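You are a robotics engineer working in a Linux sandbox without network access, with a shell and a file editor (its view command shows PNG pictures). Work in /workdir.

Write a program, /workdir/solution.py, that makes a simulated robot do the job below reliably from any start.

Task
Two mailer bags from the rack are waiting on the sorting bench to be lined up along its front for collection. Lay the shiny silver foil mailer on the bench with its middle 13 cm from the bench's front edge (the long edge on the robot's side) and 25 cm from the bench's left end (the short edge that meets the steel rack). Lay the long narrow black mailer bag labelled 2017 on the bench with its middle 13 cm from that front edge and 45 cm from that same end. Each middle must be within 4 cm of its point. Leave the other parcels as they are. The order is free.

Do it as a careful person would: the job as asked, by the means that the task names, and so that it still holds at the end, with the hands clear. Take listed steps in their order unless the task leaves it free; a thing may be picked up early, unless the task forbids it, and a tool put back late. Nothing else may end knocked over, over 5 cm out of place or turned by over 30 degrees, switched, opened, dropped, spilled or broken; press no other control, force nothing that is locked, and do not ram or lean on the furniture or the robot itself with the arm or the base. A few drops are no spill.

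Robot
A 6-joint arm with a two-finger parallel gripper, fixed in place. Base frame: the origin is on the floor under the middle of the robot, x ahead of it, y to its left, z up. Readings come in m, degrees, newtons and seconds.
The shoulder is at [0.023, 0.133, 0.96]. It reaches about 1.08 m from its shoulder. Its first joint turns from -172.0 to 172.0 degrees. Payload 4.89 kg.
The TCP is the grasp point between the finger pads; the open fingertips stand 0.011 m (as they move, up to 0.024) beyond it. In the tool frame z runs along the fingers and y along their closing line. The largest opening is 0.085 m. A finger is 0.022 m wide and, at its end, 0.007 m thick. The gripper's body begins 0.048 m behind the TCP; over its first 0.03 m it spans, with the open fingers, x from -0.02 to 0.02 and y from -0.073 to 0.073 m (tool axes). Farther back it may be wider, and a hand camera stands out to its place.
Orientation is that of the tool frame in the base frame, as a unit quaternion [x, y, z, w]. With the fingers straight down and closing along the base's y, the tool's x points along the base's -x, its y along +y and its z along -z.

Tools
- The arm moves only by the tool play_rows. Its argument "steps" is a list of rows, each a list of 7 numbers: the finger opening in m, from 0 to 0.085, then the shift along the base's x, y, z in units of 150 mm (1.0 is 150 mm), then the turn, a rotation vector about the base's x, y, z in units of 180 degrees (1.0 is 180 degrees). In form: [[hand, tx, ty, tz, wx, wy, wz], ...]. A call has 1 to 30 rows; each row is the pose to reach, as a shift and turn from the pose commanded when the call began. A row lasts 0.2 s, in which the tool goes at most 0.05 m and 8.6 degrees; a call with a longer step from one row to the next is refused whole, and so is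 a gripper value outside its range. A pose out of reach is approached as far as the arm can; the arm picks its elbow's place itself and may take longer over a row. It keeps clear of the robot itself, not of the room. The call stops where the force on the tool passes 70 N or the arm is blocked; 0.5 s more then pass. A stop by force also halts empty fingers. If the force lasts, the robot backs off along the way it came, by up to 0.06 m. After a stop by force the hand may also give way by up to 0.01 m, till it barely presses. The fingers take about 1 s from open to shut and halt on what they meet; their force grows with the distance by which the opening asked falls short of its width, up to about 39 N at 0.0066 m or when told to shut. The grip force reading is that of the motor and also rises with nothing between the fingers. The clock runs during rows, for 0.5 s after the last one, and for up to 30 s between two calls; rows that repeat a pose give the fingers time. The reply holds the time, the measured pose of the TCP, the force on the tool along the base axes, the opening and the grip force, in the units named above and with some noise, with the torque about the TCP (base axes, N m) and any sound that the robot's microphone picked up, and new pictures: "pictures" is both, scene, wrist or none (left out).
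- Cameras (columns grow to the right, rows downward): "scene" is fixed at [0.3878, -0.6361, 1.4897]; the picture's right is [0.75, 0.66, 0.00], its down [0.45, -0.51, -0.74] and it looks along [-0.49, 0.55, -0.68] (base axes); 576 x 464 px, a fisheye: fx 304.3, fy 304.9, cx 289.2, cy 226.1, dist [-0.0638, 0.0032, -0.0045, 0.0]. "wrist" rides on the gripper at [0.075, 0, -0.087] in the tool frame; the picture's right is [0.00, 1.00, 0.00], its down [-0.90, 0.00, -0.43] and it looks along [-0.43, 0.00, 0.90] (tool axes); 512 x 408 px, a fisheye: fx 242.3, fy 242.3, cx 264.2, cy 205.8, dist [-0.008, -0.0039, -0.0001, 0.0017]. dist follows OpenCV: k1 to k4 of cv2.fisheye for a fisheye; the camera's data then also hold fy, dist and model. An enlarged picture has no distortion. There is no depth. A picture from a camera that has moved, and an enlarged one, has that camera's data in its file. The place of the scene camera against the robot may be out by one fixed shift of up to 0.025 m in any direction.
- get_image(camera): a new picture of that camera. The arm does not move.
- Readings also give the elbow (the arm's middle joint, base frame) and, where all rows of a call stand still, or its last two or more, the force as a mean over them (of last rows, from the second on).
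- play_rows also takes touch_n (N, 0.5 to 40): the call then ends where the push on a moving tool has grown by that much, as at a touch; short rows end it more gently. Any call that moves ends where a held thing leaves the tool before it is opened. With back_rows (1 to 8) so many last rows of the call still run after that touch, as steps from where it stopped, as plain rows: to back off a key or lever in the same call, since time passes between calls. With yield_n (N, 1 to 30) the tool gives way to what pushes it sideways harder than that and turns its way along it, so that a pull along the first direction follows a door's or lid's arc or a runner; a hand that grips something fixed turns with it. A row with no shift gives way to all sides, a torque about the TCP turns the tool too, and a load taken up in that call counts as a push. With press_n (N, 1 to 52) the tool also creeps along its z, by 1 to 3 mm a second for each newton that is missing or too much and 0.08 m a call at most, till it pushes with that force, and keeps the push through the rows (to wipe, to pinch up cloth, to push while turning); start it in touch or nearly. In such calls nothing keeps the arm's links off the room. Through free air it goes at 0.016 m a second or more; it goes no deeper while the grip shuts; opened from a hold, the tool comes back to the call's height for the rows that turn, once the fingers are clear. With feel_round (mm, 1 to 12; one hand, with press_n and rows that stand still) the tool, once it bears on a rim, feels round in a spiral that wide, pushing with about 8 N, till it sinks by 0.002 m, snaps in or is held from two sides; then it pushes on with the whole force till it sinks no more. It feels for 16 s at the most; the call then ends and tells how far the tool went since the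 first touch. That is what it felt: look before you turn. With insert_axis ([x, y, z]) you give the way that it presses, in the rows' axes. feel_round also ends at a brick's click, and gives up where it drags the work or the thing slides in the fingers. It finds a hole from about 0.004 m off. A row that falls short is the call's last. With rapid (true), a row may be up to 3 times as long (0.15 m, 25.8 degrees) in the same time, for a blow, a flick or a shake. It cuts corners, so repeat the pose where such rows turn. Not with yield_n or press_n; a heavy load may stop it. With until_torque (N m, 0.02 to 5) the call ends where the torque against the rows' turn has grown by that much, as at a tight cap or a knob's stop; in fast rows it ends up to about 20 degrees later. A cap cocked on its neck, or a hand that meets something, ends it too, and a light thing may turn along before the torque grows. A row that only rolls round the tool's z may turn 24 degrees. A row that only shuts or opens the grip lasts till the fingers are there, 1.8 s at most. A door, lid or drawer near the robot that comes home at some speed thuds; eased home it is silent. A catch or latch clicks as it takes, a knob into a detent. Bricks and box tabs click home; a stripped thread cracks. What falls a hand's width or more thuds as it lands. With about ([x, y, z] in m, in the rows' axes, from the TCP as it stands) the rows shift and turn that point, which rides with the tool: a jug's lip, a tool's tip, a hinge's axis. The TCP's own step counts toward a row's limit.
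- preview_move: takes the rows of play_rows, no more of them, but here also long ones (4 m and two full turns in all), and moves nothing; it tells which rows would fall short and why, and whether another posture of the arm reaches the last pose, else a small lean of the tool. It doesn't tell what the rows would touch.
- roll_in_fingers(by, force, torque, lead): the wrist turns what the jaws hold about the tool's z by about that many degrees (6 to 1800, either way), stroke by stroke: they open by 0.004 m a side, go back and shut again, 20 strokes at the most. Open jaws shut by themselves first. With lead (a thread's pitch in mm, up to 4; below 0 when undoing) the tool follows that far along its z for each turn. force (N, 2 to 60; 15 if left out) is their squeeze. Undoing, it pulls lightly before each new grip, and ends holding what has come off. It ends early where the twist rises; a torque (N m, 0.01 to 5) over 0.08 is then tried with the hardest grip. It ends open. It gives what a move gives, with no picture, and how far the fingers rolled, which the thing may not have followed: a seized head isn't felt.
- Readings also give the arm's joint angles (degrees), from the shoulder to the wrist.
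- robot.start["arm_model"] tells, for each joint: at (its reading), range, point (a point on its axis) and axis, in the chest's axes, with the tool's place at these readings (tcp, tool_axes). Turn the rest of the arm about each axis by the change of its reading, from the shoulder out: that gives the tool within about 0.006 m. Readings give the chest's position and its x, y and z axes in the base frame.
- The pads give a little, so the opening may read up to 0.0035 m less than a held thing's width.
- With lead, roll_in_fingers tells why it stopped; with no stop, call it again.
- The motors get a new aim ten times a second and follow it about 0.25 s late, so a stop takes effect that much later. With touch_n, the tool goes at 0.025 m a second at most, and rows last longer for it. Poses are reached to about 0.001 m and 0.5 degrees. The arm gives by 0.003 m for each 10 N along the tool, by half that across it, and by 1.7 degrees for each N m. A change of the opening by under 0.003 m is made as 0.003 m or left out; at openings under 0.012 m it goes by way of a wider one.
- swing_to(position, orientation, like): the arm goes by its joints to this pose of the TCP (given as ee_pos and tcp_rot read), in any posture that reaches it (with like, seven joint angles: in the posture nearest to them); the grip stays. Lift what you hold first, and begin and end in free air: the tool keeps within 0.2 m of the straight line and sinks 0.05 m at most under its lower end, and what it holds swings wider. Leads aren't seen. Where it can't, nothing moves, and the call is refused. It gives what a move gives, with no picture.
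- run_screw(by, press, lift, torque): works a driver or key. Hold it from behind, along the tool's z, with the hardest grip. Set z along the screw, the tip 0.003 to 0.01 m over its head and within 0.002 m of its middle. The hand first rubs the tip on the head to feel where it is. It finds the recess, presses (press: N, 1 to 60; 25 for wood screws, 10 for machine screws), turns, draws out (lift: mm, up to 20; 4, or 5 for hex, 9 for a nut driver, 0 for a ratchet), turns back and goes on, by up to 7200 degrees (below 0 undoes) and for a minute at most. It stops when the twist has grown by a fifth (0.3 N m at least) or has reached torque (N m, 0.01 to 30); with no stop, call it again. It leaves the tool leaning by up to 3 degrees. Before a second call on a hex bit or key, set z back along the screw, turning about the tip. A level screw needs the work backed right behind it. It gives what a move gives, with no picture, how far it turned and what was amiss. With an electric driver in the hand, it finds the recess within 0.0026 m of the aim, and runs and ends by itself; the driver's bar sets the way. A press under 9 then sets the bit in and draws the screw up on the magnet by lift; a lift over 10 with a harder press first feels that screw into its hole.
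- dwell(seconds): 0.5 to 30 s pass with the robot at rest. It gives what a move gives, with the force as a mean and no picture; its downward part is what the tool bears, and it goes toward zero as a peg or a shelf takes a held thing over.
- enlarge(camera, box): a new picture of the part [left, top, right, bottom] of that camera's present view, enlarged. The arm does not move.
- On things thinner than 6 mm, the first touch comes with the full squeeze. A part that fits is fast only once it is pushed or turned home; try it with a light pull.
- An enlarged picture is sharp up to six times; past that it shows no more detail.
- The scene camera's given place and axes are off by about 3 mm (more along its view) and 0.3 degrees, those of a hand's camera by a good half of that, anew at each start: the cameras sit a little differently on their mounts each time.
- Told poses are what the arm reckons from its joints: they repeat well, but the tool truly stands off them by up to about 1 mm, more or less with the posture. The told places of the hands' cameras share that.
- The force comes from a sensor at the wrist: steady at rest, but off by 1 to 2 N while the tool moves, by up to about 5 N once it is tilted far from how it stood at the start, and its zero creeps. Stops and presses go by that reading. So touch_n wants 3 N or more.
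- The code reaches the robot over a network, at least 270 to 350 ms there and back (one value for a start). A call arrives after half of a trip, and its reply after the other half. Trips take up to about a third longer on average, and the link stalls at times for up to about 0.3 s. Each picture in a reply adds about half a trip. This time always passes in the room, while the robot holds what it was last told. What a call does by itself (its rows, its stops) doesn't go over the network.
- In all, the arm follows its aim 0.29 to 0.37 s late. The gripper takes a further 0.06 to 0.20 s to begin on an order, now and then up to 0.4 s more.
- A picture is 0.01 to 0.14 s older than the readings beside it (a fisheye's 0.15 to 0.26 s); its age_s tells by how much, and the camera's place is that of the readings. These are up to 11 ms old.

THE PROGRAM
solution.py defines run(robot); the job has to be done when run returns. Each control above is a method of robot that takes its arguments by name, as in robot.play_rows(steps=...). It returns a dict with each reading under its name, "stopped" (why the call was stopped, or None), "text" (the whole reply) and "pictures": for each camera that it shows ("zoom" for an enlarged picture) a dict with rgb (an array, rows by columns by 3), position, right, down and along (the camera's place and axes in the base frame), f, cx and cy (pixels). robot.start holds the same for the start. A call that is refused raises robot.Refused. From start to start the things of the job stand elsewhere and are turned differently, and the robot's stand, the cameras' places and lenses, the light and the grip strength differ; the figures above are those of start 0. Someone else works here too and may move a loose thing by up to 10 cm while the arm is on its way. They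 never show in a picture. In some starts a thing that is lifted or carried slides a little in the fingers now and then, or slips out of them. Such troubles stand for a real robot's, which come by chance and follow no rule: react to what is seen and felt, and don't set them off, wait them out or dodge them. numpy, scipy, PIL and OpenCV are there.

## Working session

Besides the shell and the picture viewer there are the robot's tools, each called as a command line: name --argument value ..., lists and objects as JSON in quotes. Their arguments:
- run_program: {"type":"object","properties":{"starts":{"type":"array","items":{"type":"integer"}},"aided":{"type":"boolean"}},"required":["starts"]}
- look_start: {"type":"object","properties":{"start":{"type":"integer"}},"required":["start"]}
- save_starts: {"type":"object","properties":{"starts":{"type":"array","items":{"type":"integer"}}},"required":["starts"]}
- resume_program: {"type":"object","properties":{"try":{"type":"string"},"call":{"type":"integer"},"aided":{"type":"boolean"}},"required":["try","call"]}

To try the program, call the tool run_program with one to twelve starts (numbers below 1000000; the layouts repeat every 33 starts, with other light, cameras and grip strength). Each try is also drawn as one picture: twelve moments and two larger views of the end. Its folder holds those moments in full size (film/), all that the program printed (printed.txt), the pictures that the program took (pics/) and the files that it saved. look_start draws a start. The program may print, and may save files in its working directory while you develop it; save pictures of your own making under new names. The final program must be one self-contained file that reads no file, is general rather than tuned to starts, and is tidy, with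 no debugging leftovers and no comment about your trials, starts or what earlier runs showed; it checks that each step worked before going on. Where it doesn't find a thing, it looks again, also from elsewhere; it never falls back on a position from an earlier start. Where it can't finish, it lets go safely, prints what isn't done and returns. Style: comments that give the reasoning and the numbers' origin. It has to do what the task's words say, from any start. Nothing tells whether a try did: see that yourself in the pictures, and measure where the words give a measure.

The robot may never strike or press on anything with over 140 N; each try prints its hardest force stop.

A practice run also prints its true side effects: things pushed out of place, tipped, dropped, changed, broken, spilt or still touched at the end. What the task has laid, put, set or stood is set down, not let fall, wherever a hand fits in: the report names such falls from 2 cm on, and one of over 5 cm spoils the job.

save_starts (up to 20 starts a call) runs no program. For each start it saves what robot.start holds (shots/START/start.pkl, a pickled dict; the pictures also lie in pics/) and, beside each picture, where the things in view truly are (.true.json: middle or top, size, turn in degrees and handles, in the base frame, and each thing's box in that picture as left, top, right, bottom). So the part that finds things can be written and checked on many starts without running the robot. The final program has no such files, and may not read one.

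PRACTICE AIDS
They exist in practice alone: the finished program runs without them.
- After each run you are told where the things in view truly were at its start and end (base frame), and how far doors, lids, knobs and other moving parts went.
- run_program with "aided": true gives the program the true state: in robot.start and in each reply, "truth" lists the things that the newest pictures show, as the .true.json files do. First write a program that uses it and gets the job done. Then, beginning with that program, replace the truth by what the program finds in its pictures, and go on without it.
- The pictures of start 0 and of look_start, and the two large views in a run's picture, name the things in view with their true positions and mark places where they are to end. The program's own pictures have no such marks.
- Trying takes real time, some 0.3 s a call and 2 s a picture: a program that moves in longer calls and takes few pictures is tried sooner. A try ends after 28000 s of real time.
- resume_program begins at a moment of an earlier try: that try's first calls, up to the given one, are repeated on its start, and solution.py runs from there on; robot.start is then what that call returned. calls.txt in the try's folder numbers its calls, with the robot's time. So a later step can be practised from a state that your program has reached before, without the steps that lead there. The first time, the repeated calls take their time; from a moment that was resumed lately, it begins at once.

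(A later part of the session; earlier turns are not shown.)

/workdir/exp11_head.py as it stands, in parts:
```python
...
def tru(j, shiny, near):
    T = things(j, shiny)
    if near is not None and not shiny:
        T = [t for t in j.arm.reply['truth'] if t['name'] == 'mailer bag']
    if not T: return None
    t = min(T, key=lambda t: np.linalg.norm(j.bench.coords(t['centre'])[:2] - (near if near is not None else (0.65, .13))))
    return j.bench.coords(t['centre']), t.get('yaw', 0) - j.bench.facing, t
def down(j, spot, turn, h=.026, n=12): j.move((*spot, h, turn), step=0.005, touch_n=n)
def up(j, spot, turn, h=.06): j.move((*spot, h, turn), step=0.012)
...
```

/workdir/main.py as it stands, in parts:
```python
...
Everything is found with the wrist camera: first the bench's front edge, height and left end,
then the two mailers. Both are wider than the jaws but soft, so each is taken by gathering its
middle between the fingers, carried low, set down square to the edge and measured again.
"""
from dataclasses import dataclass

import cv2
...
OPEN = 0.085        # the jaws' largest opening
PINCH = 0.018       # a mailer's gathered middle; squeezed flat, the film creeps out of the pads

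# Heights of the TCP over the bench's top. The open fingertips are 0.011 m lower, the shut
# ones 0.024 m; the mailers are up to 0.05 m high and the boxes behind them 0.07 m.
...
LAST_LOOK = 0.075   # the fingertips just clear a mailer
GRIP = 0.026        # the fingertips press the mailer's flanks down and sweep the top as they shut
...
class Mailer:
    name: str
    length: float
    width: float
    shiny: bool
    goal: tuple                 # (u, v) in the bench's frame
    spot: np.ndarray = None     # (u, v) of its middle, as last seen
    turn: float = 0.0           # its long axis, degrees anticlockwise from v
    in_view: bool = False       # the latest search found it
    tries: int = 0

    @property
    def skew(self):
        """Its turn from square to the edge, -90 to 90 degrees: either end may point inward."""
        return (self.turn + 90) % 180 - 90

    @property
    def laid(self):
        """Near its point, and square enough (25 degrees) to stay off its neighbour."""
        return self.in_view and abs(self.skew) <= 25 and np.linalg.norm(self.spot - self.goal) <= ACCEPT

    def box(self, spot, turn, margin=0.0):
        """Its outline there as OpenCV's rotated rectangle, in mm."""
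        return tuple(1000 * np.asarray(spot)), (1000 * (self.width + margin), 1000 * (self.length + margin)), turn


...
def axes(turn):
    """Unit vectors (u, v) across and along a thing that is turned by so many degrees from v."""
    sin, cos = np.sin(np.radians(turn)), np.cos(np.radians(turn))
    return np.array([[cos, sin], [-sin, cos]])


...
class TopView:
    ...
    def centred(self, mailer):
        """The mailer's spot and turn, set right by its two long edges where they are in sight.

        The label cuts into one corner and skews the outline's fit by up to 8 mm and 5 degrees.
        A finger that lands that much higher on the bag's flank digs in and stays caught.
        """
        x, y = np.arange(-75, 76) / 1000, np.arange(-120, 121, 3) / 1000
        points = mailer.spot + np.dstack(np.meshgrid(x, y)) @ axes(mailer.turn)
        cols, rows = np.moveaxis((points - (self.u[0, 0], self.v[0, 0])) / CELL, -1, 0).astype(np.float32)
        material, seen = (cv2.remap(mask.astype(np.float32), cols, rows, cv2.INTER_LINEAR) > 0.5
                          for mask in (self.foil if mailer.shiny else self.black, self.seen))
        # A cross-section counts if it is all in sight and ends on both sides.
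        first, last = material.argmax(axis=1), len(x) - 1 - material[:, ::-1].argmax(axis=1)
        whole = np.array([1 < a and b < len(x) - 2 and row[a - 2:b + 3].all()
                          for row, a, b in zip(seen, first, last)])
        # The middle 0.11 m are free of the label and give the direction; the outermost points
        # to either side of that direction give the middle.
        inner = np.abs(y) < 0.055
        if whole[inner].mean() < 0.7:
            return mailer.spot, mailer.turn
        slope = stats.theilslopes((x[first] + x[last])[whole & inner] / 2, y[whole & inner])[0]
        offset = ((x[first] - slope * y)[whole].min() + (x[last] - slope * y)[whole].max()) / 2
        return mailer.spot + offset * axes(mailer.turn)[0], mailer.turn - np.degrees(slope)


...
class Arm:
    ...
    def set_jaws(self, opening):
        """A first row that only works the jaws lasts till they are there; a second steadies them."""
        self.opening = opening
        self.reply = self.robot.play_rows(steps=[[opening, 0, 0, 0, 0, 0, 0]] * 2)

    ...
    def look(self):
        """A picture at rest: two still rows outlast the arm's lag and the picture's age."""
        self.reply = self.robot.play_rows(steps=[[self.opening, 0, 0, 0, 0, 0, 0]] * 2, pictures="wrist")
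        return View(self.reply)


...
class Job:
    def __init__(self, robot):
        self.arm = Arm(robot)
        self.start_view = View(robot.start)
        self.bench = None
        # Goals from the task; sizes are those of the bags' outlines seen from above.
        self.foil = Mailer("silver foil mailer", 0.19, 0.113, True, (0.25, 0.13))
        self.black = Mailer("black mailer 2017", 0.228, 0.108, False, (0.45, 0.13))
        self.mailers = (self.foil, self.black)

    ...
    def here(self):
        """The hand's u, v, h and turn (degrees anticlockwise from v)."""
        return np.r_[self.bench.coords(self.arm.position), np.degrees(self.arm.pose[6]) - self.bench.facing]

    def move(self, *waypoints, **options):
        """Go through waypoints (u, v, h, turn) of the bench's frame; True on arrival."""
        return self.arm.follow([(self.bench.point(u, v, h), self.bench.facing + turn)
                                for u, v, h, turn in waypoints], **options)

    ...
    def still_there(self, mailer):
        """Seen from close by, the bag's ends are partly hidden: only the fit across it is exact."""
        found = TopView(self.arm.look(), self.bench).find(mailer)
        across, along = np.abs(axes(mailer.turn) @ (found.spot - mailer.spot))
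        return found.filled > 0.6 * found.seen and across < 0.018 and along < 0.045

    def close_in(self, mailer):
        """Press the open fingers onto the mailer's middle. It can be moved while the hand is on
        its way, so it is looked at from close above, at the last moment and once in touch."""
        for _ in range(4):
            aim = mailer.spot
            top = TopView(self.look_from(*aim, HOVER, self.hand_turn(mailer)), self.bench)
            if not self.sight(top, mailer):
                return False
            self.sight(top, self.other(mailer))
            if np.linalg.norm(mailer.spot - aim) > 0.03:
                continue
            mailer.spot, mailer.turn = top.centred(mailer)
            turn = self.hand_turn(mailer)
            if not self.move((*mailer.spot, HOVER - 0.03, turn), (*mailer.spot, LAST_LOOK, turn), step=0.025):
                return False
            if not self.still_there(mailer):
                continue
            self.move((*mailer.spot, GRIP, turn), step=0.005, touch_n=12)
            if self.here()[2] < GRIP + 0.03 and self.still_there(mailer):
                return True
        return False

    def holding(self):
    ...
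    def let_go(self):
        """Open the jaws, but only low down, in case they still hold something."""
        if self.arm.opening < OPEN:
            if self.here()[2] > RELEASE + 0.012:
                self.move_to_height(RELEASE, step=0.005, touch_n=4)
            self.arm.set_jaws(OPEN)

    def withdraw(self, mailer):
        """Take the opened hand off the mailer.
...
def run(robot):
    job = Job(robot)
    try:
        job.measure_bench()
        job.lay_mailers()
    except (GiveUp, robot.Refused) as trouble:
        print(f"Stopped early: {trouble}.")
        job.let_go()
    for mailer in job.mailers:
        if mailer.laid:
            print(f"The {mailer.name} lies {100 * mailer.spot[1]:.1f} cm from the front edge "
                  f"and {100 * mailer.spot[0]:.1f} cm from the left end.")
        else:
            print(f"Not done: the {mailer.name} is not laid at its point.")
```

View /workdir/pics/a.png

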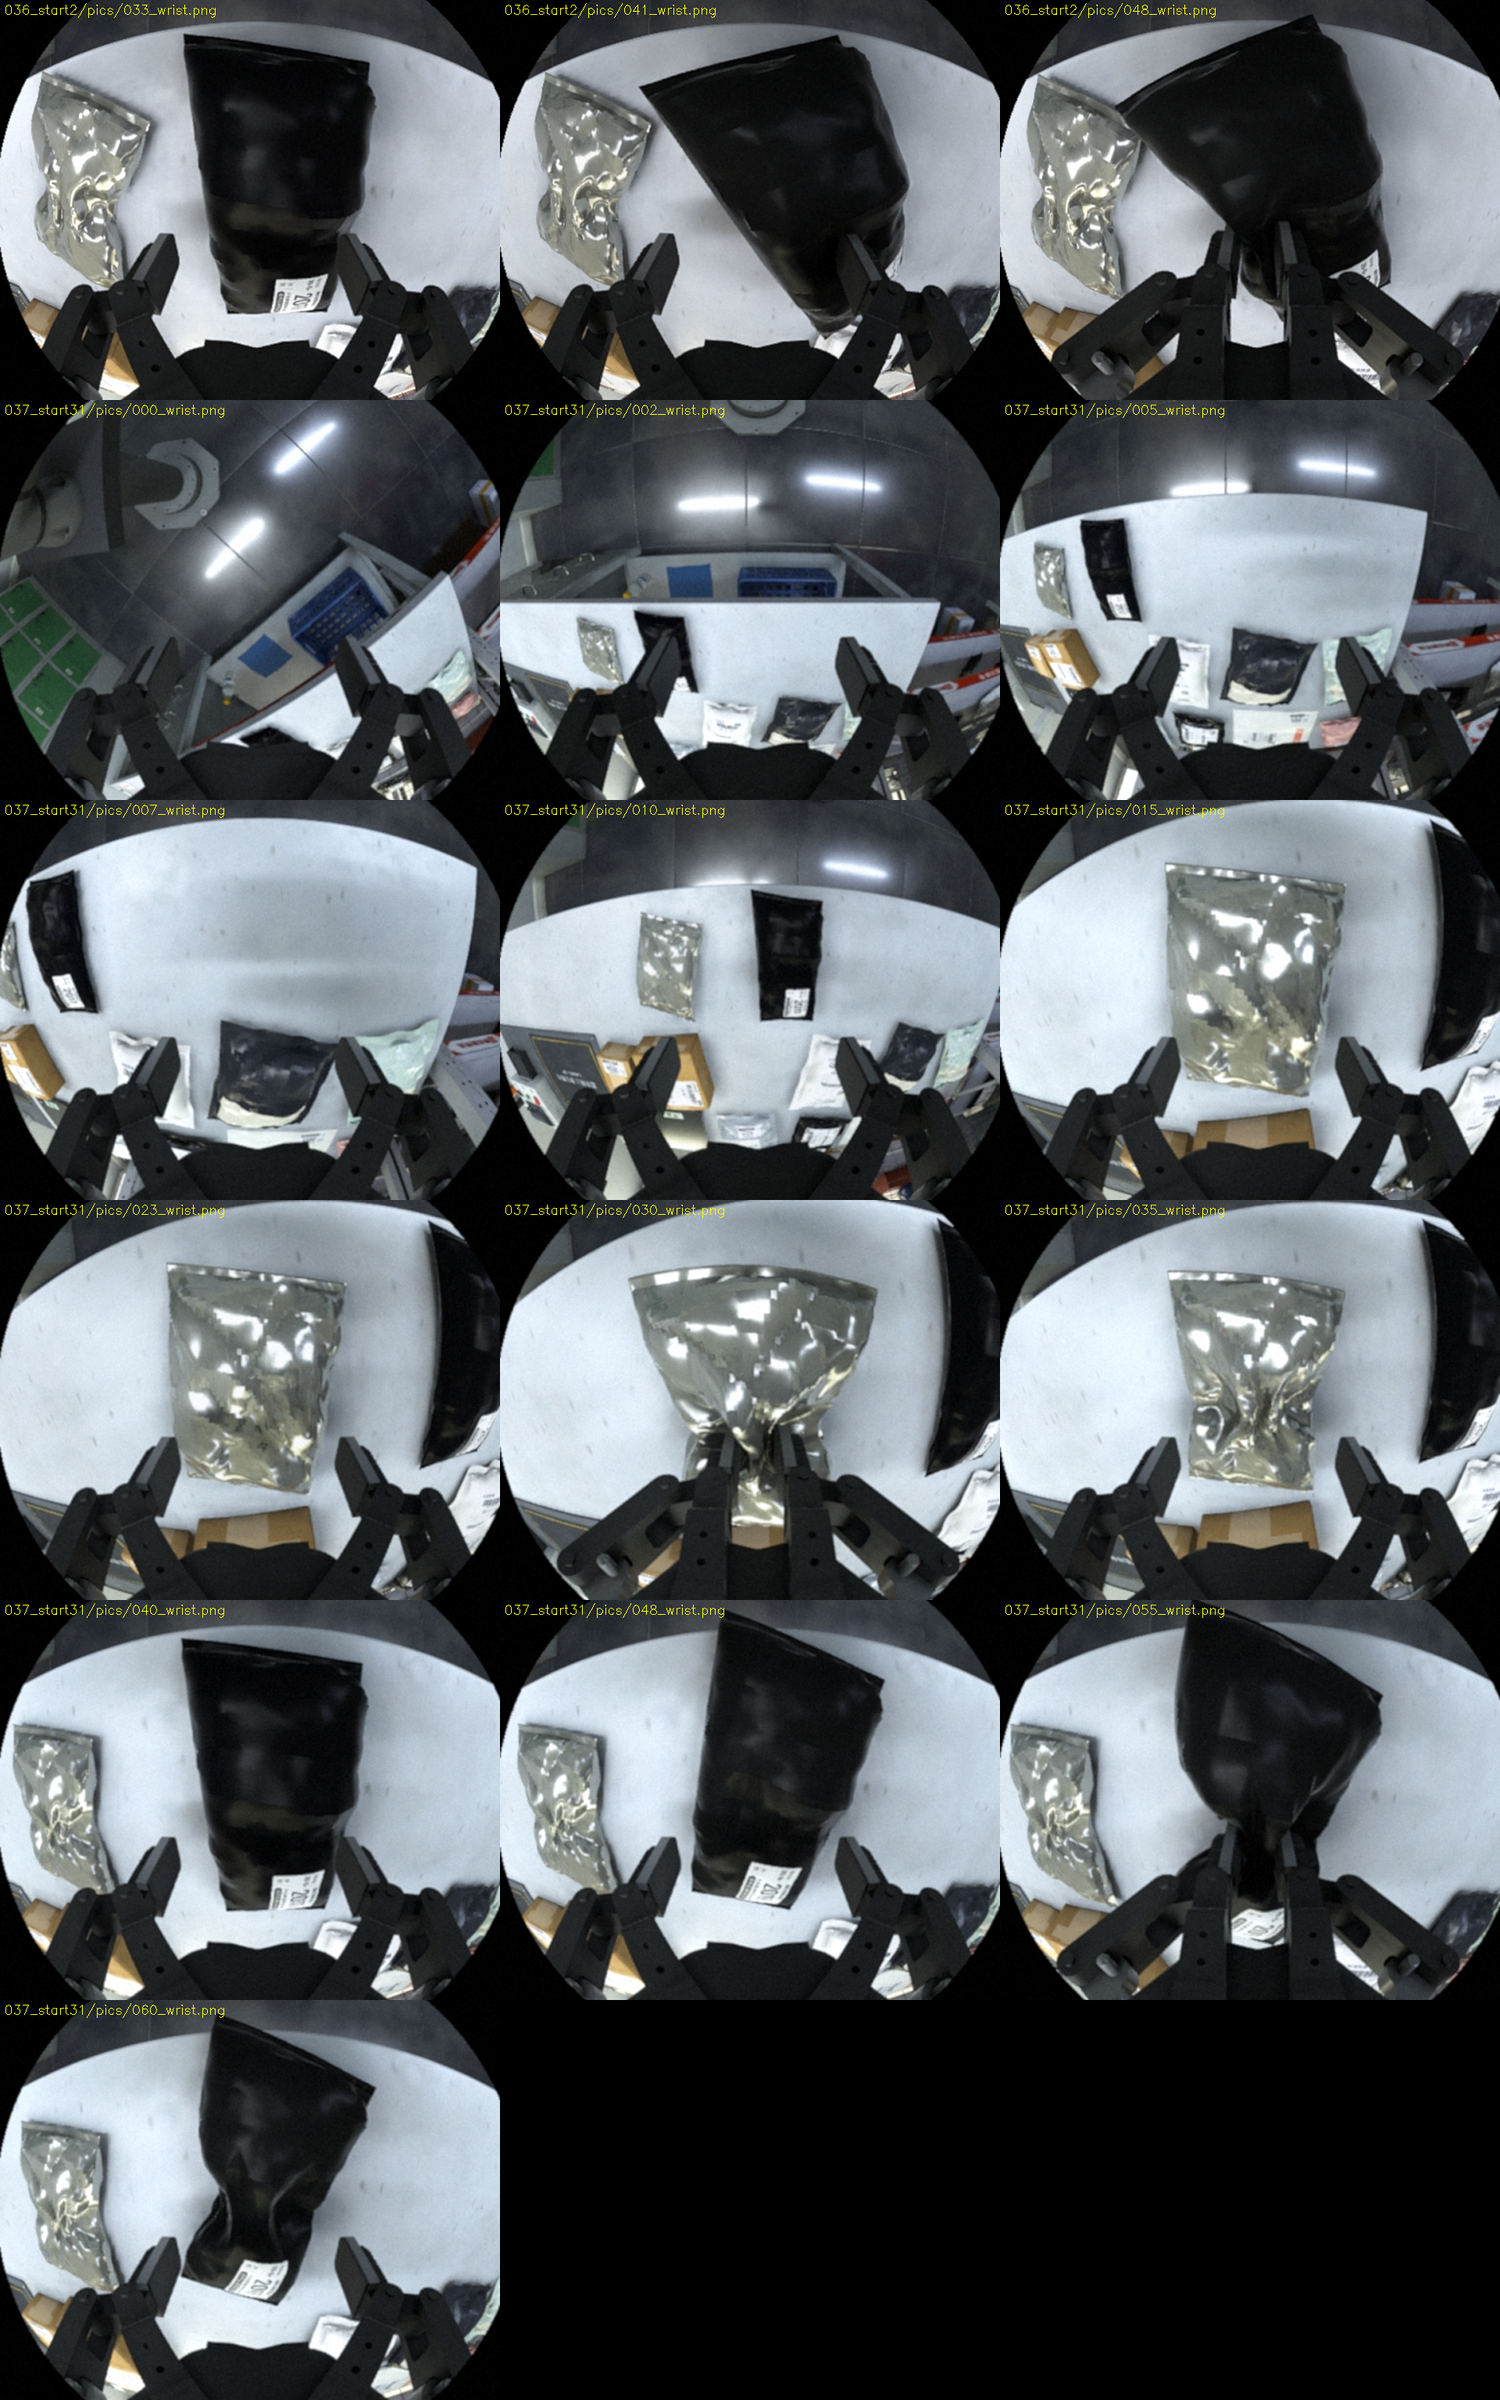

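```bash
cd /workdir && cat > exp11.py <<'E'
SEED = 3
def V0(j, spot, turn, c, yaw): down(j, spot, turn); j.arm.set_jaws(.018)
def press(po, hb, hf, n):
    def f(j, spot, turn, c, yaw):
        p = c[:2] + po * axes(yaw)[0]
        up(j, p, turn, .075); j.arm.set_jaws(.0); down(j, p, turn, hf if j.shiny else hb, n); h = j.here()[2]; f = j.arm.reply['wrist_force'][2]; up(j, p, turn, .075); j.arm.set_jaws(OPEN)
        j.arm.look(); c2 = tru(j, j.shiny, spot)[0]; d = 1000 * axes(yaw) @ (c2 - c)[:2]
        up(j, spot, turn, .07)
        V0(j, spot, turn, c, yaw); return f'h{h*1000:.0f} f{f} moved {d[0]:.0f} {d[1]:.0f} z{c2[2]*1000:.0f}'
    return f
VARS = dict(A4=press(.004, .04, .04, 6), A8=press(.008, .04, .04, 6), B12=press(.012, .055, .047, 6), B0=press(0, .055, .047, 6))
CASES = [(k, -.01, 0) for k in VARS]
E
cat main.py exp11.py exp11_head.py > solution.py; python -c "import solution"
```

```text
(no output)
```

run_program --starts '[0,1,2,3,4,5,6,7,8,9,10,11]' --aided true

```text
start 0: the program ran to its end; ended at 95 s after 46 calls; force stops 0; side effects: none; picture: runs/038_start0/film.png
truly, at the start (base frame, m): foil mailer middle [0.915, 0.354, 0.799], turned 133.0 degrees; sorting bench front top [0.894, 0.329, 0.78], turned -45.0 degrees; mailer bag middle [0.756, 0.469, 0.805], turned 45.0 degrees
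truly, at the end (base frame, m): foil mailer middle [0.841, 0.303, 0.795]; sorting bench front top [0.894, 0.329, 0.78], turned -45.0 degrees; mailer bag middle [0.755, 0.474, 0.796]; mailer bag middle [0.863, 0.737, 0.807], turned -45.0 degrees; parcel box middle [1.078, 0.477, 0.815], turned -39.0 degrees; mailer bag middle [0.704, 0.868, 0.809], turned -45.0 degrees; parcel box middle [1.184, 0.385, 0.81], turned -49.0 degrees
truly, parts that move: flat kitchen scale tare button slides from 0 (shut) to 2 (open) mm: -0 at the start, -0 to -0 on the way, -0 at the end

start 1: the program ran to its end; ended at 87 s after 42 calls; force stops 0; side effects: none; picture: runs/038_start1/film.png
truly, at the start (base frame, m): foil mailer middle [0.908, 0.358, 0.799], turned 147.0 degrees; sorting bench front top [0.894, 0.329, 0.78], turned -45.0 degrees; mailer bag middle [0.756, 0.469, 0.805], turned 45.0 degrees
truly, at the end (base frame, m): foil mailer middle [0.907, 0.355, 0.795]; sorting bench front top [0.894, 0.329, 0.78], turned -45.0 degrees; mailer bag middle [0.751, 0.472, 0.796]; parcel box middle [1.078, 0.477, 0.815], turned -39.0 degrees; parcel box middle [1.184, 0.385, 0.81], turned -49.0 degrees; mailer bag middle [0.863, 0.737, 0.807], turned -45.0 degrees; flat kitchen scale tare button middle [1.279, 0.523, 0.799], slid to -0.0 (shut 0.0, open 0.002)
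truly, parts that move: flat kitchen scale tare button slides from 0 (shut) to 2 (open) mm: -0 at the start, -0 to -0 on the way, -0 at the end

start 2: the program ran to its end; ended at 87 s after 42 calls; force stops 0; side effects: none; picture: runs/038_start2/film.png
truly, at the start (base frame, m): foil mailer middle [0.76, 0.307, 0.799], turned 28.0 degrees; sorting bench front top [0.788, 0.293, 0.78], turned -45.0 degrees; mailer bag middle [0.65, 0.433, 0.805], turned 45.0 degrees
truly, at the end (base frame, m): foil mailer middle [0.76, 0.31, 0.794]; sorting bench front top [0.788, 0.293, 0.78], turned -45.0 degrees; mailer bag middle [0.648, 0.43, 0.796]; mailer bag middle [0.757, 0.702, 0.807], turned -45.0 degrees; parcel box middle [0.972, 0.442, 0.815], turned -39.0 degrees; mailer bag middle [0.598, 0.833, 0.809], turned -45.0 degrees; parcel box middle [1.078, 0.35, 0.81], turned -49.0 degrees

start 3: the program ran to its end; ended at 91 s after 46 calls; force stops 0; side effects: none; picture: runs/038_start3/film.png
truly, at the start (base frame, m): foil mailer middle [0.914, 0.326, 0.799], turned 180.0 degrees; sorting bench front top [0.894, 0.329, 0.78], turned -45.0 degrees; mailer bag middle [0.756, 0.469, 0.805], turned 45.0 degrees
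truly, at the end (base frame, m): foil mailer middle [0.914, 0.264, 0.794]; sorting bench front top [0.894, 0.329, 0.78], turned -45.0 degrees; mailer bag middle [0.751, 0.471, 0.796]; parcel box middle [1.078, 0.477, 0.815], turned -39.0 degrees; parcel box middle [1.184, 0.385, 0.81], turned -49.0 degrees
truly, parts that move: flat kitchen scale tare button slides from 0 (shut) to 2 (open) mm: -0 at the start, -0 to -0 on the way, -0 at the end

start 4: the program ran to its end; ended at 93 s after 42 calls; force stops 0; side effects: none; picture: runs/038_start4/film.png
truly, at the start (base frame, m): foil mailer middle [0.934, 0.378, 0.799], turned 143.0 degrees; sorting bench front top [0.894, 0.329, 0.78], turned -45.0 degrees; mailer bag middle [0.756, 0.469, 0.805], turned 45.0 degrees
truly, at the end (base frame, m): foil mailer middle [0.922, 0.358, 0.795]; sorting bench front top [0.894, 0.329, 0.78], turned -45.0 degrees; mailer bag middle [0.755, 0.468, 0.796]; mailer bag middle [0.863, 0.737, 0.807], turned -45.0 degrees; parcel box middle [1.078, 0.477, 0.815], turned -39.0 degrees; mailer bag middle [0.704, 0.868, 0.809], turned -45.0 degrees; parcel box middle [1.184, 0.385, 0.81], turned -49.0 degrees

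start 5: the program ran to its end; ended at 91 s after 42 calls; force stops 0; side effects: none; picture: runs/038_start5/film.png
truly, at the start (base frame, m): foil mailer middle [0.877, 0.297, 0.799], turned -35.0 degrees; sorting bench front top [0.859, 0.293, 0.78], turned -45.0 degrees; mailer bag middle [0.721, 0.433, 0.805], turned 45.0 degrees
truly, at the end (base frame, m): foil mailer middle [0.879, 0.299, 0.794]; sorting bench front top [0.859, 0.293, 0.78], turned -45.0 degrees; mailer bag middle [0.735, 0.422, 0.796]; parcel box middle [1.043, 0.442, 0.815], turned -39.0 degrees; parcel box middle [1.149, 0.35, 0.81], turned -49.0 degrees; mailer bag middle [0.828, 0.702, 0.807], turned -45.0 degrees

start 6: the program ran to its end; ended at 86 s after 42 calls; force stops 0; side effects: none; picture: runs/038_start6/film.png
truly, at the start (base frame, m): foil mailer middle [0.844, 0.286, 0.799], turned 142.0 degrees; sorting bench front top [0.859, 0.294, 0.78], turned -45.0 degrees; mailer bag middle [0.721, 0.434, 0.805], turned 45.0 degrees
truly, at the end (base frame, m): foil mailer middle [0.842, 0.281, 0.795]; sorting bench front top [0.859, 0.294, 0.78], turned -45.0 degrees; mailer bag middle [0.718, 0.438, 0.796]; parcel box middle [1.043, 0.442, 0.815], turned -39.0 degrees; parcel box middle [1.149, 0.35, 0.81], turned -49.0 degrees; mailer bag middle [0.828, 0.702, 0.807], turned -45.0 degrees
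truly, parts that move: flat kitchen scale tare button slides from 0 (shut) to 2 (open) mm: -0 at the start, -0 to -0 on the way, -0 at the end

start 7: the program ran to its end; ended at 87 s after 42 calls; force stops 0; side effects: none; picture: runs/038_start7/film.png
truly, at the start (base frame, m): foil mailer middle [0.899, 0.333, 0.799], turned 45.0 degrees; sorting bench front top [0.894, 0.329, 0.78], turned -45.0 degrees; mailer bag middle [0.751, 0.499, 0.805], turned 140.0 degrees
truly, at the end (base frame, m): foil mailer middle [0.895, 0.336, 0.794]; sorting bench front top [0.894, 0.329, 0.78], turned -45.0 degrees; mailer bag middle [0.75, 0.495, 0.796]; mailer bag middle [0.863, 0.737, 0.807], turned -45.0 degrees; parcel box middle [1.078, 0.477, 0.815], turned -39.0 degrees; mailer bag middle [0.704, 0.868, 0.809], turned -45.0 degrees

start 8: the program ran to its end; ended at 88 s after 42 calls; force stops 0; side effects: none; picture: runs/038_start8/film.png
truly, at the start (base frame, m): foil mailer middle [0.793, 0.298, 0.799], turned 45.0 degrees; sorting bench front top [0.788, 0.293, 0.78], turned -45.0 degrees; mailer bag middle [0.652, 0.457, 0.805], turned 44.0 degrees
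truly, at the end (base frame, m): foil mailer middle [0.79, 0.301, 0.794]; sorting bench front top [0.788, 0.293, 0.78], turned -45.0 degrees; mailer bag middle [0.648, 0.46, 0.796]; mailer bag middle [0.757, 0.702, 0.807], turned -45.0 degrees; parcel box middle [0.972, 0.442, 0.815], turned -39.0 degrees; mailer bag middle [0.598, 0.833, 0.809], turned -45.0 degrees; parcel box middle [1.078, 0.35, 0.81], turned -49.0 degrees

start 9: the program ran to its end; ended at 87 s after 42 calls; force stops 0; side effects: none; picture: runs/038_start9/film.png
truly, at the start (base frame, m): foil mailer middle [0.828, 0.263, 0.799], turned 45.0 degrees; sorting bench front top [0.824, 0.258, 0.78], turned -45.0 degrees; mailer bag middle [0.673, 0.412, 0.805], turned 143.0 degrees
truly, at the end (base frame, m): foil mailer middle [0.826, 0.264, 0.794]; sorting bench front top [0.824, 0.258, 0.78], turned -45.0 degrees; mailer bag middle [0.672, 0.408, 0.796]; parcel box middle [1.008, 0.407, 0.815], turned -39.0 degrees; parcel box middle [1.114, 0.315, 0.81], turned -49.0 degrees; mailer bag middle [0.793, 0.667, 0.807], turned -45.0 degrees

start 10: the program ran to its end; ended at 90 s after 42 calls; force stops 0; side effects: none; picture: runs/038_start10/film.png
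truly, at the start (base frame, m): foil mailer middle [0.76, 0.304, 0.799], turned -141.0 degrees; sorting bench front top [0.788, 0.294, 0.78], turned -45.0 degrees; mailer bag middle [0.643, 0.45, 0.805], turned 50.0 degrees
truly, at the end (base frame, m): foil mailer middle [0.763, 0.298, 0.795]; sorting bench front top [0.788, 0.294, 0.78], turned -45.0 degrees; mailer bag middle [0.64, 0.452, 0.796]; mailer bag middle [0.757, 0.702, 0.807], turned -45.0 degrees; parcel box middle [0.972, 0.442, 0.815], turned -39.0 degrees; mailer bag middle [0.597, 0.833, 0.809], turned -45.0 degrees

start 11: the program ran to its end; ended at 87 s after 42 calls; force stops 0; side effects: none; picture: runs/038_start11/film.png
truly, at the start (base frame, m): foil mailer middle [0.864, 0.298, 0.799], turned 45.0 degrees; sorting bench front top [0.859, 0.293, 0.78], turned -45.0 degrees; mailer bag middle [0.684, 0.437, 0.805], turned 138.0 degrees
truly, at the end (base frame, m): foil mailer middle [0.86, 0.301, 0.795]; sorting bench front top [0.859, 0.293, 0.78], turned -45.0 degrees; mailer bag middle [0.68, 0.436, 0.796]; mailer bag middle [0.828, 0.702, 0.807], turned -45.0 degrees; parcel box middle [1.043, 0.442, 0.815], turned -39.0 degrees; mailer bag middle [0.668, 0.833, 0.809], turned -45.0 degrees
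```

run_program --starts '[12,13,14,16,17,19,20,21,22,23,24,25]' --aided true

```text
start 12: the program ran to its end; ended at 86 s after 42 calls; force stops 0; side effects: none; picture: runs/039_start12/film.png
truly, at the start (base frame, m): foil mailer middle [0.813, 0.333, 0.799], turned 33.0 degrees; sorting bench front top [0.824, 0.329, 0.78], turned -45.0 degrees; mailer bag middle [0.686, 0.469, 0.805], turned 45.0 degrees
truly, at the end (base frame, m): foil mailer middle [0.81, 0.338, 0.795]; sorting bench front top [0.824, 0.329, 0.78], turned -45.0 degrees; mailer bag middle [0.681, 0.473, 0.796]; mailer bag middle [0.793, 0.737, 0.807], turned -45.0 degrees; parcel box middle [1.008, 0.477, 0.815], turned -39.0 degrees; mailer bag middle [0.633, 0.868, 0.809], turned -45.0 degrees; parcel box middle [1.114, 0.385, 0.81], turned -49.0 degrees

start 13: the program ran to its end; ended at 89 s after 42 calls; force stops 0; side effects: none; picture: runs/039_start13/film.png
truly, at the start (base frame, m): foil mailer middle [0.94, 0.326, 0.799], turned 130.0 degrees; sorting bench front top [0.93, 0.293, 0.78], turned -45.0 degrees; mailer bag middle [0.792, 0.433, 0.805], turned 45.0 degrees
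truly, at the end (base frame, m): foil mailer middle [0.937, 0.324, 0.795]; sorting bench front top [0.93, 0.293, 0.78], turned -45.0 degrees; mailer bag middle [0.79, 0.438, 0.796]; parcel box middle [1.114, 0.442, 0.815], turned -39.0 degrees; parcel box middle [1.22, 0.35, 0.81], turned -49.0 degrees; mailer bag middle [0.899, 0.702, 0.807], turned -45.0 degrees
truly, parts that move: flat kitchen scale tare button slides from 0 (shut) to 2 (open) mm: -0 at the start, -0 to -0 on the way, -0 at the end

start 14: the program ran to its end; ended at 90 s after 42 calls; force stops 0; side effects: none; picture: runs/039_start14/film.png
truly, at the start (base frame, m): foil mailer middle [0.889, 0.263, 0.799], turned 121.0 degrees; sorting bench front top [0.894, 0.258, 0.78], turned -45.0 degrees; mailer bag middle [0.756, 0.398, 0.805], turned 45.0 degrees
truly, at the end (base frame, m): foil mailer middle [0.884, 0.26, 0.794]; sorting bench front top [0.894, 0.258, 0.78], turned -45.0 degrees; mailer bag middle [0.752, 0.403, 0.796]; mailer bag middle [0.863, 0.667, 0.807], turned -45.0 degrees; parcel box middle [1.078, 0.407, 0.815], turned -39.0 degrees; mailer bag middle [0.704, 0.797, 0.809], turned -45.0 degrees; parcel box middle [1.184, 0.315, 0.81], turned -49.0 degrees
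truly, parts that move: flat kitchen scale tare button slides from 0 (shut) to 2 (open) mm: -0 at the start, -0 to -0 on the way, -0 at the end

start 16: the program ran to its end; ended at 86 s after 42 calls; force stops 0; side effects: none; picture: runs/039_start16/film.png
truly, at the start (base frame, m): foil mailer middle [0.868, 0.292, 0.799], turned 48.0 degrees; sorting bench front top [0.859, 0.293, 0.78], turned -45.0 degrees; mailer bag middle [0.721, 0.433, 0.805], turned 45.0 degrees
truly, at the end (base frame, m): foil mailer middle [0.864, 0.295, 0.794]; sorting bench front top [0.859, 0.293, 0.78], turned -45.0 degrees; mailer bag middle [0.718, 0.438, 0.796]; parcel box middle [1.043, 0.442, 0.815], turned -39.0 degrees; parcel box middle [1.149, 0.35, 0.81], turned -49.0 degrees; mailer bag middle [0.828, 0.702, 0.807], turned -45.0 degrees

start 17: the program ran to its end; ended at 98 s after 46 calls; force stops 0; side effects: none; picture: runs/039_start17/film.png
truly, at the start (base frame, m): foil mailer middle [0.876, 0.254, 0.799], turned -48.0 degrees; sorting bench front top [0.894, 0.258, 0.78], turned -45.0 degrees; mailer bag middle [0.756, 0.398, 0.805], turned 45.0 degrees
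truly, at the end (base frame, m): foil mailer middle [0.965, 0.268, 0.794]; sorting bench front top [0.894, 0.258, 0.78], turned -45.0 degrees; mailer bag middle [0.752, 0.4, 0.796]; parcel box middle [1.078, 0.407, 0.815], turned -39.0 degrees; parcel box middle [1.184, 0.315, 0.81], turned -49.0 degrees; flat kitchen scale tare button middle [1.279, 0.452, 0.799], slid to -0.0 (shut 0.0, open 0.002); mailer bag middle [0.863, 0.667, 0.807], turned -45.0 degrees; flat kitchen scale middle [1.301, 0.552, 0.789], turned -45.0 degrees
truly, parts that move: flat kitchen scale tare button slides from 0 (shut) to 2 (open) mm: -0 at the start, -0 to -0 on the way, -0 at the end

start 19: the program ran to its end; ended at 94 s after 46 calls; force stops 0; side effects: none; picture: runs/039_start19/film.png
truly, at the start (base frame, m): foil mailer middle [0.827, 0.282, 0.799], turned 133.0 degrees; sorting bench front top [0.824, 0.258, 0.78], turned -45.0 degrees; mailer bag middle [0.686, 0.398, 0.805], turned 45.0 degrees
truly, at the end (base frame, m): foil mailer middle [0.822, 0.278, 0.794]; sorting bench front top [0.824, 0.258, 0.78], turned -45.0 degrees; mailer bag middle [0.628, 0.447, 0.796]; parcel box middle [1.008, 0.407, 0.815], turned -39.0 degrees; parcel box middle [1.114, 0.315, 0.81], turned -49.0 degrees; mailer bag middle [0.793, 0.667, 0.807], turned -45.0 degrees

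start 20: the program ran to its end; ended at 87 s after 42 calls; force stops 0; side effects: none; picture: runs/039_start20/film.png
truly, at the start (base frame, m): foil mailer middle [0.794, 0.281, 0.799], turned 152.0 degrees; sorting bench front top [0.788, 0.293, 0.78], turned -45.0 degrees; mailer bag middle [0.65, 0.433, 0.805], turned 45.0 degrees
truly, at the end (base frame, m): foil mailer middle [0.793, 0.278, 0.795]; sorting bench front top [0.788, 0.293, 0.78], turned -45.0 degrees; mailer bag middle [0.648, 0.437, 0.796]; mailer bag middle [0.757, 0.702, 0.807], turned -45.0 degrees; parcel box middle [0.972, 0.442, 0.815], turned -39.0 degrees; mailer bag middle [0.598, 0.833, 0.809], turned -45.0 degrees; parcel box middle [1.078, 0.35, 0.81], turned -49.0 degrees

start 21: the program ran to its end; ended at 91 s after 42 calls; force stops 0; side effects: none; picture: runs/039_start21/film.png
truly, at the start (base frame, m): foil mailer middle [0.864, 0.298, 0.799], turned 45.0 degrees; sorting bench front top [0.859, 0.293, 0.78], turned -45.0 degrees; mailer bag middle [0.709, 0.428, 0.805], turned 90.0 degrees
truly, at the end (base frame, m): foil mailer middle [0.86, 0.303, 0.794]; sorting bench front top [0.859, 0.293, 0.78], turned -45.0 degrees; mailer bag middle [0.703, 0.425, 0.796]; parcel box middle [1.043, 0.442, 0.815], turned -39.0 degrees; parcel box middle [1.149, 0.35, 0.81], turned -49.0 degrees; mailer bag middle [0.828, 0.702, 0.807], turned -45.0 degrees

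start 22: the program ran to its end; ended at 86 s after 42 calls; force stops 0; side effects: none; picture: runs/039_start22/film.png
truly, at the start (base frame, m): foil mailer middle [0.894, 0.328, 0.799], turned 124.0 degrees; sorting bench front top [0.859, 0.293, 0.78], turned -45.0 degrees; mailer bag middle [0.721, 0.433, 0.805], turned 45.0 degrees
truly, at the end (base frame, m): foil mailer middle [0.89, 0.325, 0.794]; sorting bench front top [0.859, 0.293, 0.78], turned -45.0 degrees; mailer bag middle [0.716, 0.436, 0.796]; parcel box middle [1.043, 0.442, 0.815], turned -39.0 degrees; parcel box middle [1.149, 0.35, 0.81], turned -49.0 degrees; mailer bag middle [0.828, 0.702, 0.807], turned -45.0 degrees

start 23: the program ran to its end; ended at 97 s after 46 calls; force stops 0; side effects: none; picture: runs/039_start23/film.png
truly, at the start (base frame, m): foil mailer middle [0.903, 0.285, 0.799], turned -57.0 degrees; sorting bench front top [0.894, 0.258, 0.78], turned -45.0 degrees; mailer bag middle [0.756, 0.398, 0.805], turned 45.0 degrees
truly, at the end (base frame, m): foil mailer middle [0.942, 0.2, 0.794]; sorting bench front top [0.894, 0.258, 0.78], turned -45.0 degrees; mailer bag middle [0.754, 0.403, 0.796]; parcel box middle [1.078, 0.407, 0.815], turned -39.0 degrees; parcel box middle [1.184, 0.315, 0.81], turned -49.0 degrees

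start 24: the program ran to its end; ended at 99 s after 46 calls; force stops 0; side effects: none; picture: runs/039_start24/film.png
truly, at the start (base frame, m): foil mailer middle [0.884, 0.345, 0.799], turned 142.0 degrees; sorting bench front top [0.859, 0.293, 0.78], turned -45.0 degrees; mailer bag middle [0.721, 0.433, 0.805], turned 45.0 degrees
truly, at the end (base frame, m): foil mailer middle [0.806, 0.292, 0.795]; sorting bench front top [0.859, 0.293, 0.78], turned -45.0 degrees; mailer bag middle [0.716, 0.437, 0.796]; mailer bag middle [0.828, 0.702, 0.807], turned -45.0 degrees; parcel box middle [1.043, 0.442, 0.815], turned -39.0 degrees; mailer bag middle [0.668, 0.833, 0.809], turned -45.0 degrees; parcel box middle [1.149, 0.35, 0.81], turned -49.0 degrees

start 25: the program ran to its end; ended at 93 s after 46 calls; force stops 0; side effects: none; picture: runs/039_start25/film.png
truly, at the start (base frame, m): foil mailer middle [0.864, 0.227, 0.799], turned 45.0 degrees; sorting bench front top [0.859, 0.223, 0.78], turned -45.0 degrees; mailer bag middle [0.725, 0.343, 0.805], turned 41.0 degrees
truly, at the end (base frame, m): foil mailer middle [0.886, 0.161, 0.794]; sorting bench front top [0.859, 0.223, 0.78], turned -45.0 degrees; mailer bag middle [0.72, 0.349, 0.796]; mailer bag middle [0.828, 0.631, 0.807], turned -45.0 degrees; parcel box middle [1.043, 0.371, 0.815], turned -39.0 degrees; mailer bag middle [0.668, 0.762, 0.809], turned -45.0 degrees; parcel box middle [1.149, 0.279, 0.81], turned -49.0 degrees
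truly, parts that move: flat kitchen scale tare button slides from 0 (shut) to 2 (open) mm: -0 at the start, -0 to -0 on the way, -0 at the end
```

```bash
cd /workdir; cat runs/03[89]_*/res.txt | sort -k2,2 -k1,1 | cut -d' ' -f1,2,8-
```

```text
b A4 360 h0 30 Fz 9.6 op 17.8 gf 4.3 4.2 hang -21 z 16 ok h46 f3.1 moved -1 1 z16
b A4 5 h0 31 Fz 9.9 op 18.5 gf 5.1 5.0 hang -22 z 16 ok h45 f3.7 moved -1 -1 z16
s A4 258 h0 30 Fz 6.7 op 18.5 gf 6.8 3.7 hang -22 z 14 ok h41 f3.8 moved 0 0 z14
s A4 267 h0 31 Fz 7.3 op 19.2 gf 6.8 3.8 hang -23 z 14 ok h42 f3.0 moved -1 1 z14
s A4 280 h0 30 Fz 6.4 op 18.7 gf 4.4 3.8 hang -23 z 14 ok h42 f4.2 moved 0 0 z14
s A4 343 h0 29 Fz 7.2 op 20.3 gf 7.1 3.6 hang -22 z 14 ok h42 f3.3 moved 0 0 z14
s A4 360 h0 29 Fz 6.8 op 20.0 gf 7.4 4.9 hang -20 z 15 ok h42 f3.3 moved -1 -1 z14
b A8 359 h0 31 Fz 11.4 op 19.2 gf 5.4 4.3 hang -25 z 16 ok h48 f2.7 moved 0 0 z16
b A8 360 h0 29 Fz 7.9 op 19.3 gf 6.4 5.2 hang -21 z 16 ok h45 f2.9 moved -1 1 z16
b A8 360 h0 30 Fz 8.1 op 20.4 gf 8.4 5.7 hang -23 z 16 ok h48 f1.7 moved 0 0 z16
b A8 360 h0 30 Fz 9.3 op 19.1 gf 8.8 0.7 hang -44 z 16 ok h47 f2.8 moved -1 1 z16
b A8 360 h0 30 Fz 9.5 op 17.2 gf 4.7 3.9 hang -22 z 16 ok h44 f4.4 moved -1 0 z16
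b A8 360 h0 31 Fz 8.7 op 18.8 gf 8.4 4.0 hang -23 z 16 ok h46 f2.2 moved 0 0 z16
b A8 95 h0 31 Fz 7.3 op 20.8 gf 7.6 5.2 hang -23 z 16 ok h48 f1.0 moved -1 -1 z16
s A8 107 h0 30 Fz 7.1 op 19.0 gf 5.1 3.8 hang -20 z 15 ok h41 f3.6 moved -1 -0 z14
s A8 3 h0 29 Fz 6.6 op 18.4 gf 5.2 4.4 hang -20 z 14 ok h41 f3.4 moved 0 0 z14
s A8 348 h0 30 Fz 6.8 op 18.9 gf 4.3 3.9 hang -21 z 15 ok h42 f3.4 moved -1 1 z14
s A8 360 h0 30 Fz 5.6 op 20.5 gf 6.6 3.9 hang -21 z 14 ok h41 f3.5 moved 0 0 z14
s A8 360 h0 30 Fz 6.9 op 19.6 gf 4.8 3.6 hang -20 z 14 ok h41 f3.7 moved -1 -1 z14
s A8 76 h0 30 Fz 7.2 op 20.0 gf 6.5 4.1 hang -21 z 14 ok h42 f3.2 moved 0 0 z14
s A8 88 h0 30 Fz 7.6 op 18.9 gf 4.2 2.6 hang -22 z 14 ok h42 f4.0 moved -1 -1 z14
s A8 97 h0 29 Fz 6.5 op 17.7 gf 3.5 1.7 hang -20 z 15 ok h41 f3.6 moved 0 0 z14
s A8 97 h0 30 Fz 7.5 op 17.2 gf 3.8 2.4 hang -20 z 15 ok h42 f3.3 moved 0 0 z14
b B0 359 h0 31 Fz 9.2 op 19.6 gf 6.3 4.6 hang -23 z 16 ok h56 f3.1 moved -1 1 z16
b B0 360 h0 30 Fz 6.6 op 20.9 gf 7.2 5.0 hang -24 z 16 ok h56 f2.5 moved -1 0 z16
b B0 360 h0 30 Fz 8.9 op 20.0 gf 5.6 5.2 hang -24 z 16 ok h56 f3.2 moved -1 1 z16
b B0 360 h0 30 Fz 9.1 op 20.0 gf 7.2 5.4 hang -22 z 16 ok h56 f3.2 moved -1 1 z16
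b B0 360 h0 30 Fz 9.2 op 19.3 gf 9.0 4.3 hang -24 z 16 ok h56 f3.0 moved -1 0 z16
b B0 360 h0 31 Fz 6.8 op 18.9 gf 3.0 2.9 hang -25 z 16 ok h56 f2.6 moved -1 -1 z16
b B0 93 h0 29 Fz 7.4 op 20.4 gf 9.0 5.9 hang -21 z 16 ok h56 f2.4 moved -1 0 z16
s B0 102 h0 29 Fz 8.0 op 20.0 gf 5.4 3.8 hang -20 z 15 ok h48 f1.9 moved -1 0 z14
s B0 360 h0 29 Fz 6.9 op 18.8 gf 5.4 3.9 hang -22 z 14 ok h48 f1.5 moved 0 0 z14
s B0 360 h0 30 Fz 7.4 op 19.2 gf 5.3 3.5 hang -21 z 14 ok h48 f1.6 moved 0 0 z14
s B0 360 h0 30 Fz 8.3 op 19.7 gf 6.6 3.6 hang -21 z 14 ok h48 f3.0 moved 0 0 z14
b B12 356 h0 30 Fz 8.6 op 21.1 gf 8.7 5.1 hang -24 z 16 ok h56 f2.0 moved -1 -1 z16
b B12 360 h0 29 Fz 8.1 op 20.3 gf 8.5 3.2 hang -27 z 16 ok h56 f3.1 moved 4 -3 z16
b B12 360 h0 29 Fz 8.2 op 20.8 gf 8.5 4.7 hang -24 z 16 ok h56 f2.7 moved 4 -1 z16
b B12 360 h0 30 Fz 8.3 op 19.6 gf 7.9 5.7 hang -24 z 16 ok h55 f2.7 moved -1 -1 z16
b B12 360 h0 30 Fz 9.5 op 19.0 gf 6.0 5.3 hang -23 z 16 ok h56 f2.4 moved -1 1 z16
b B12 360 h0 31 Fz 8.7 op 20.4 gf 8.2 5.2 hang -24 z 16 ok h56 f2.8 moved 0 0 z16
b B12 45 h0 30 Fz 7.9 op 20.0 gf 8.4 5.7 hang -24 z 16 ok h56 f2.3 moved -1 -1 z16
b B12 98 h0 30 Fz 7.6 op 18.8 gf 5.7 5.7 hang -22 z 16 ok h56 f3.2 moved 5 -1 z16
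s B12 135 h0 30 Fz 6.9 op 19.2 gf 5.0 3.6 hang -20 z 14 ok h48 f2.1 moved 0 0 z14
s B12 174 h0 30 Fz 7.4 op 19.5 gf 2.9 2.4 hang -19 z 15 ok h48 f2.4 moved -1 -1 z14
s B12 79 h0 30 Fz 6.4 op 17.9 gf 6.7 4.0 hang -22 z 14 ok h48 f2.8 moved 0 0 z14
s B12 85 h0 29 Fz 6.1 op 20.5 gf 5.8 4.9 hang -19 z 15 ok h48 f2.3 moved -1 -1 z14
s B12 90 h0 30 Fz 7.7 op 17.6 gf 3.1 2.5 hang -20 z 15 ok h47 f1.8 moved 0 0 z14
s B12 98 h0 30 Fz 6.5 op 19.6 gf 6.4 0.0 hang -46 z 15 ok h48 f2.2 moved 0 0 z14
```

```bash
cd /workdir && python - <<'E'
s=open('main.py').read()
def rep(a,b):
    global s
    assert s.count(a)==1,(s.count(a),a)
    s=s.replace(a,b)
rep('''then the two mailers. Both are wider than the jaws but soft, so each is taken by gathering its
middle between the fingers, carried low, set down square to the edge and measured again.
"""
from dataclasses import dataclass
''','''then the two mailers. Both are wider than the jaws but soft, so each is patted flat, taken by
gathering its middle between the fingers, carried low, set down square to the edge and measured
again.
"""
from contextlib import suppress
from dataclasses import dataclass
''')
rep('''PINCH = 0.018       # a mailer's gathered middle; squeezed flat, the film creeps out of the pads
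''','''PINCH = 0.018       # a mailer's gathered middle; squeezed flat, the film creeps out of the pads
PAT = 0.018         # depth of the pat, under half a mailer's thickness: it takes about 3 N
''')
rep('''    width: float
    shiny: bool
''','''    width: float
    height: float
    shiny: bool
''')
rep('''    in_view: bool = False       # the latest search found it
''','''    in_view: bool = False       # the latest search found it
    patted: bool = False
''')
rep('''        # Goals from the task; sizes are those of the bags' outlines seen from above.
        self.foil = Mailer("silver foil mailer", 0.19, 0.113, True, (0.25, 0.13))
        self.black = Mailer("black mailer 2017", 0.228, 0.108, False, (0.45, 0.13))
''','''        # Goals from the task; sizes are the bags' outlines seen from above, and their heights.
        self.foil = Mailer("silver foil mailer", 0.19, 0.113, 0.037, True, (0.25, 0.13))
        self.black = Mailer("black mailer 2017", 0.228, 0.108, 0.05, False, (0.45, 0.13))
''')
rep('''    def close_in(self, mailer):
''','''    def pat(self, mailer, turn):
        """Press the mailer's middle lightly with the shut fingers, whose tips are 0.024 m under
        the TCP. A bag that is pinched while still plump can fold over a fingertip and keep it."""
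        self.arm.set_jaws(0.0)
        self.move((*mailer.spot, mailer.height - PAT + 0.024, turn), step=0.005, touch_n=6)
        self.move((*mailer.spot, LAST_LOOK, turn), step=0.012)
        self.arm.set_jaws(OPEN)

    def close_in(self, mailer):
''')
rep('''            self.move((*mailer.spot, GRIP, turn), step=0.005, touch_n=12)
            if self.here()[2] < GRIP + 0.03 and self.still_there(mailer):
                return True
        return False
''','''            if not mailer.patted:
                self.pat(mailer, turn)
            self.move((*mailer.spot, GRIP, turn), step=0.005, touch_n=12)
            if self.here()[2] < GRIP + 0.03 and self.still_there(mailer):
                mailer.patted = True
                return True
            self.withdraw(mailer)
        return False
''')
rep('''        job.let_go()
    for mailer''','''        with suppress(robot.Refused):
            job.let_go()
    for mailer''')
rep('''        The label cuts into one corner and skews the outline's fit by up to 8 mm and 5 degrees.
        A finger that lands that much higher on the bag's flank digs in and stays caught.
''','''        The label cuts into one corner and skews the outline's fit by up to 8 mm and 5 degrees.
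        A finger that lands that far off its place on the bag can dig in and stay caught.
''')
open('main.py','w').write(s)
E
cat dbg.py; cp main.py main_v4.py; cat main.py dbg.py > solution.py; python -c "import solution"
```

```text
# ======== development logging only
import pickle as _pk
_run = run
_LOG = []
_F = open('trace.txt', 'w')
def _say(*a): print(*a, file=_F, flush=True)
def _wrap(cls, name, show):
    f = getattr(cls, name)
    def g(self, *a, **k):
        r = f(self, *a, **k); show(self, r, a, k); return r
    setattr(cls, name, g)
def _st(j):
    r = j.arm.reply
    return f"t{r['t']} at{np.round(j.here()*[1000,1000,1000,1]).astype(int)} ln{np.degrees(np.linalg.norm(j.arm.pose[3:6])):.0f} op{r['opening']*1000:.1f} gf{r['grasp_force']} Fz{r.get('mean force', r['wrist_force'])[2]} {(r['stopped'] or '')[:60]} {r.get('sound','')}"
_wrap(TopView, 'find', lambda s, r, a, k: _say(f"    find {a[0].name[:6]} {np.round(r.spot*1000).astype(int)} {r.turn} sc{r.score:.2f} sn{r.seen:.2f} fl{r.filled:.2f} lb{r.label:.3f}"))
_wrap(Job, 'move', lambda s, r, a, k: _say('  move', '' if r else 'FALSE', _st(s)))
_wrap(Job, 'holding', lambda s, r, a, k: _say('  HOLD', r, _st(s)))
_wrap(Job, 'close_in', lambda s, r, a, k: _say('CLOSE_IN', a[0].name, r))
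_wrap(Job, 'carry', lambda s, r, a, k: _say('CARRY', a[0].name, s.here()[2] < .05 and s.arm.reply['grasp_force'] > .8))
_wrap(Job, 'measure_bench', lambda s, r, a, k: _say('BENCH', *np.round(s.bench.origin, 4), *np.round(s.bench.inward, 4)))
_wrap(Arm, 'look', lambda s, r, a, k: _LOG.append({k: v for k, v in s.reply.items() if k != 'text'}))
_wrap(Job, 'withdraw', lambda s, r, a, k: _say('WITHDRAW', a[0].name))
_sh = shifted
def shifted(a, b):
    r = _sh(a, b); c = np.array([(np.roll(a, k, axis=1) * b).sum() for k in range(-24, 25)]) / (np.sqrt((a * a).sum() * (b * b).sum()) + 1e-9)
    _say('  SHIFT', r, (c.argmax() - 24) * 2.5, f'{c.max():.2f} {c[22:27].max():.2f} e{np.abs(a).max():.3f}'); return r
def run(robot):
    try: _run(robot)
    finally: _pk.dump(_LOG, open('log.pkl', 'wb'))
```

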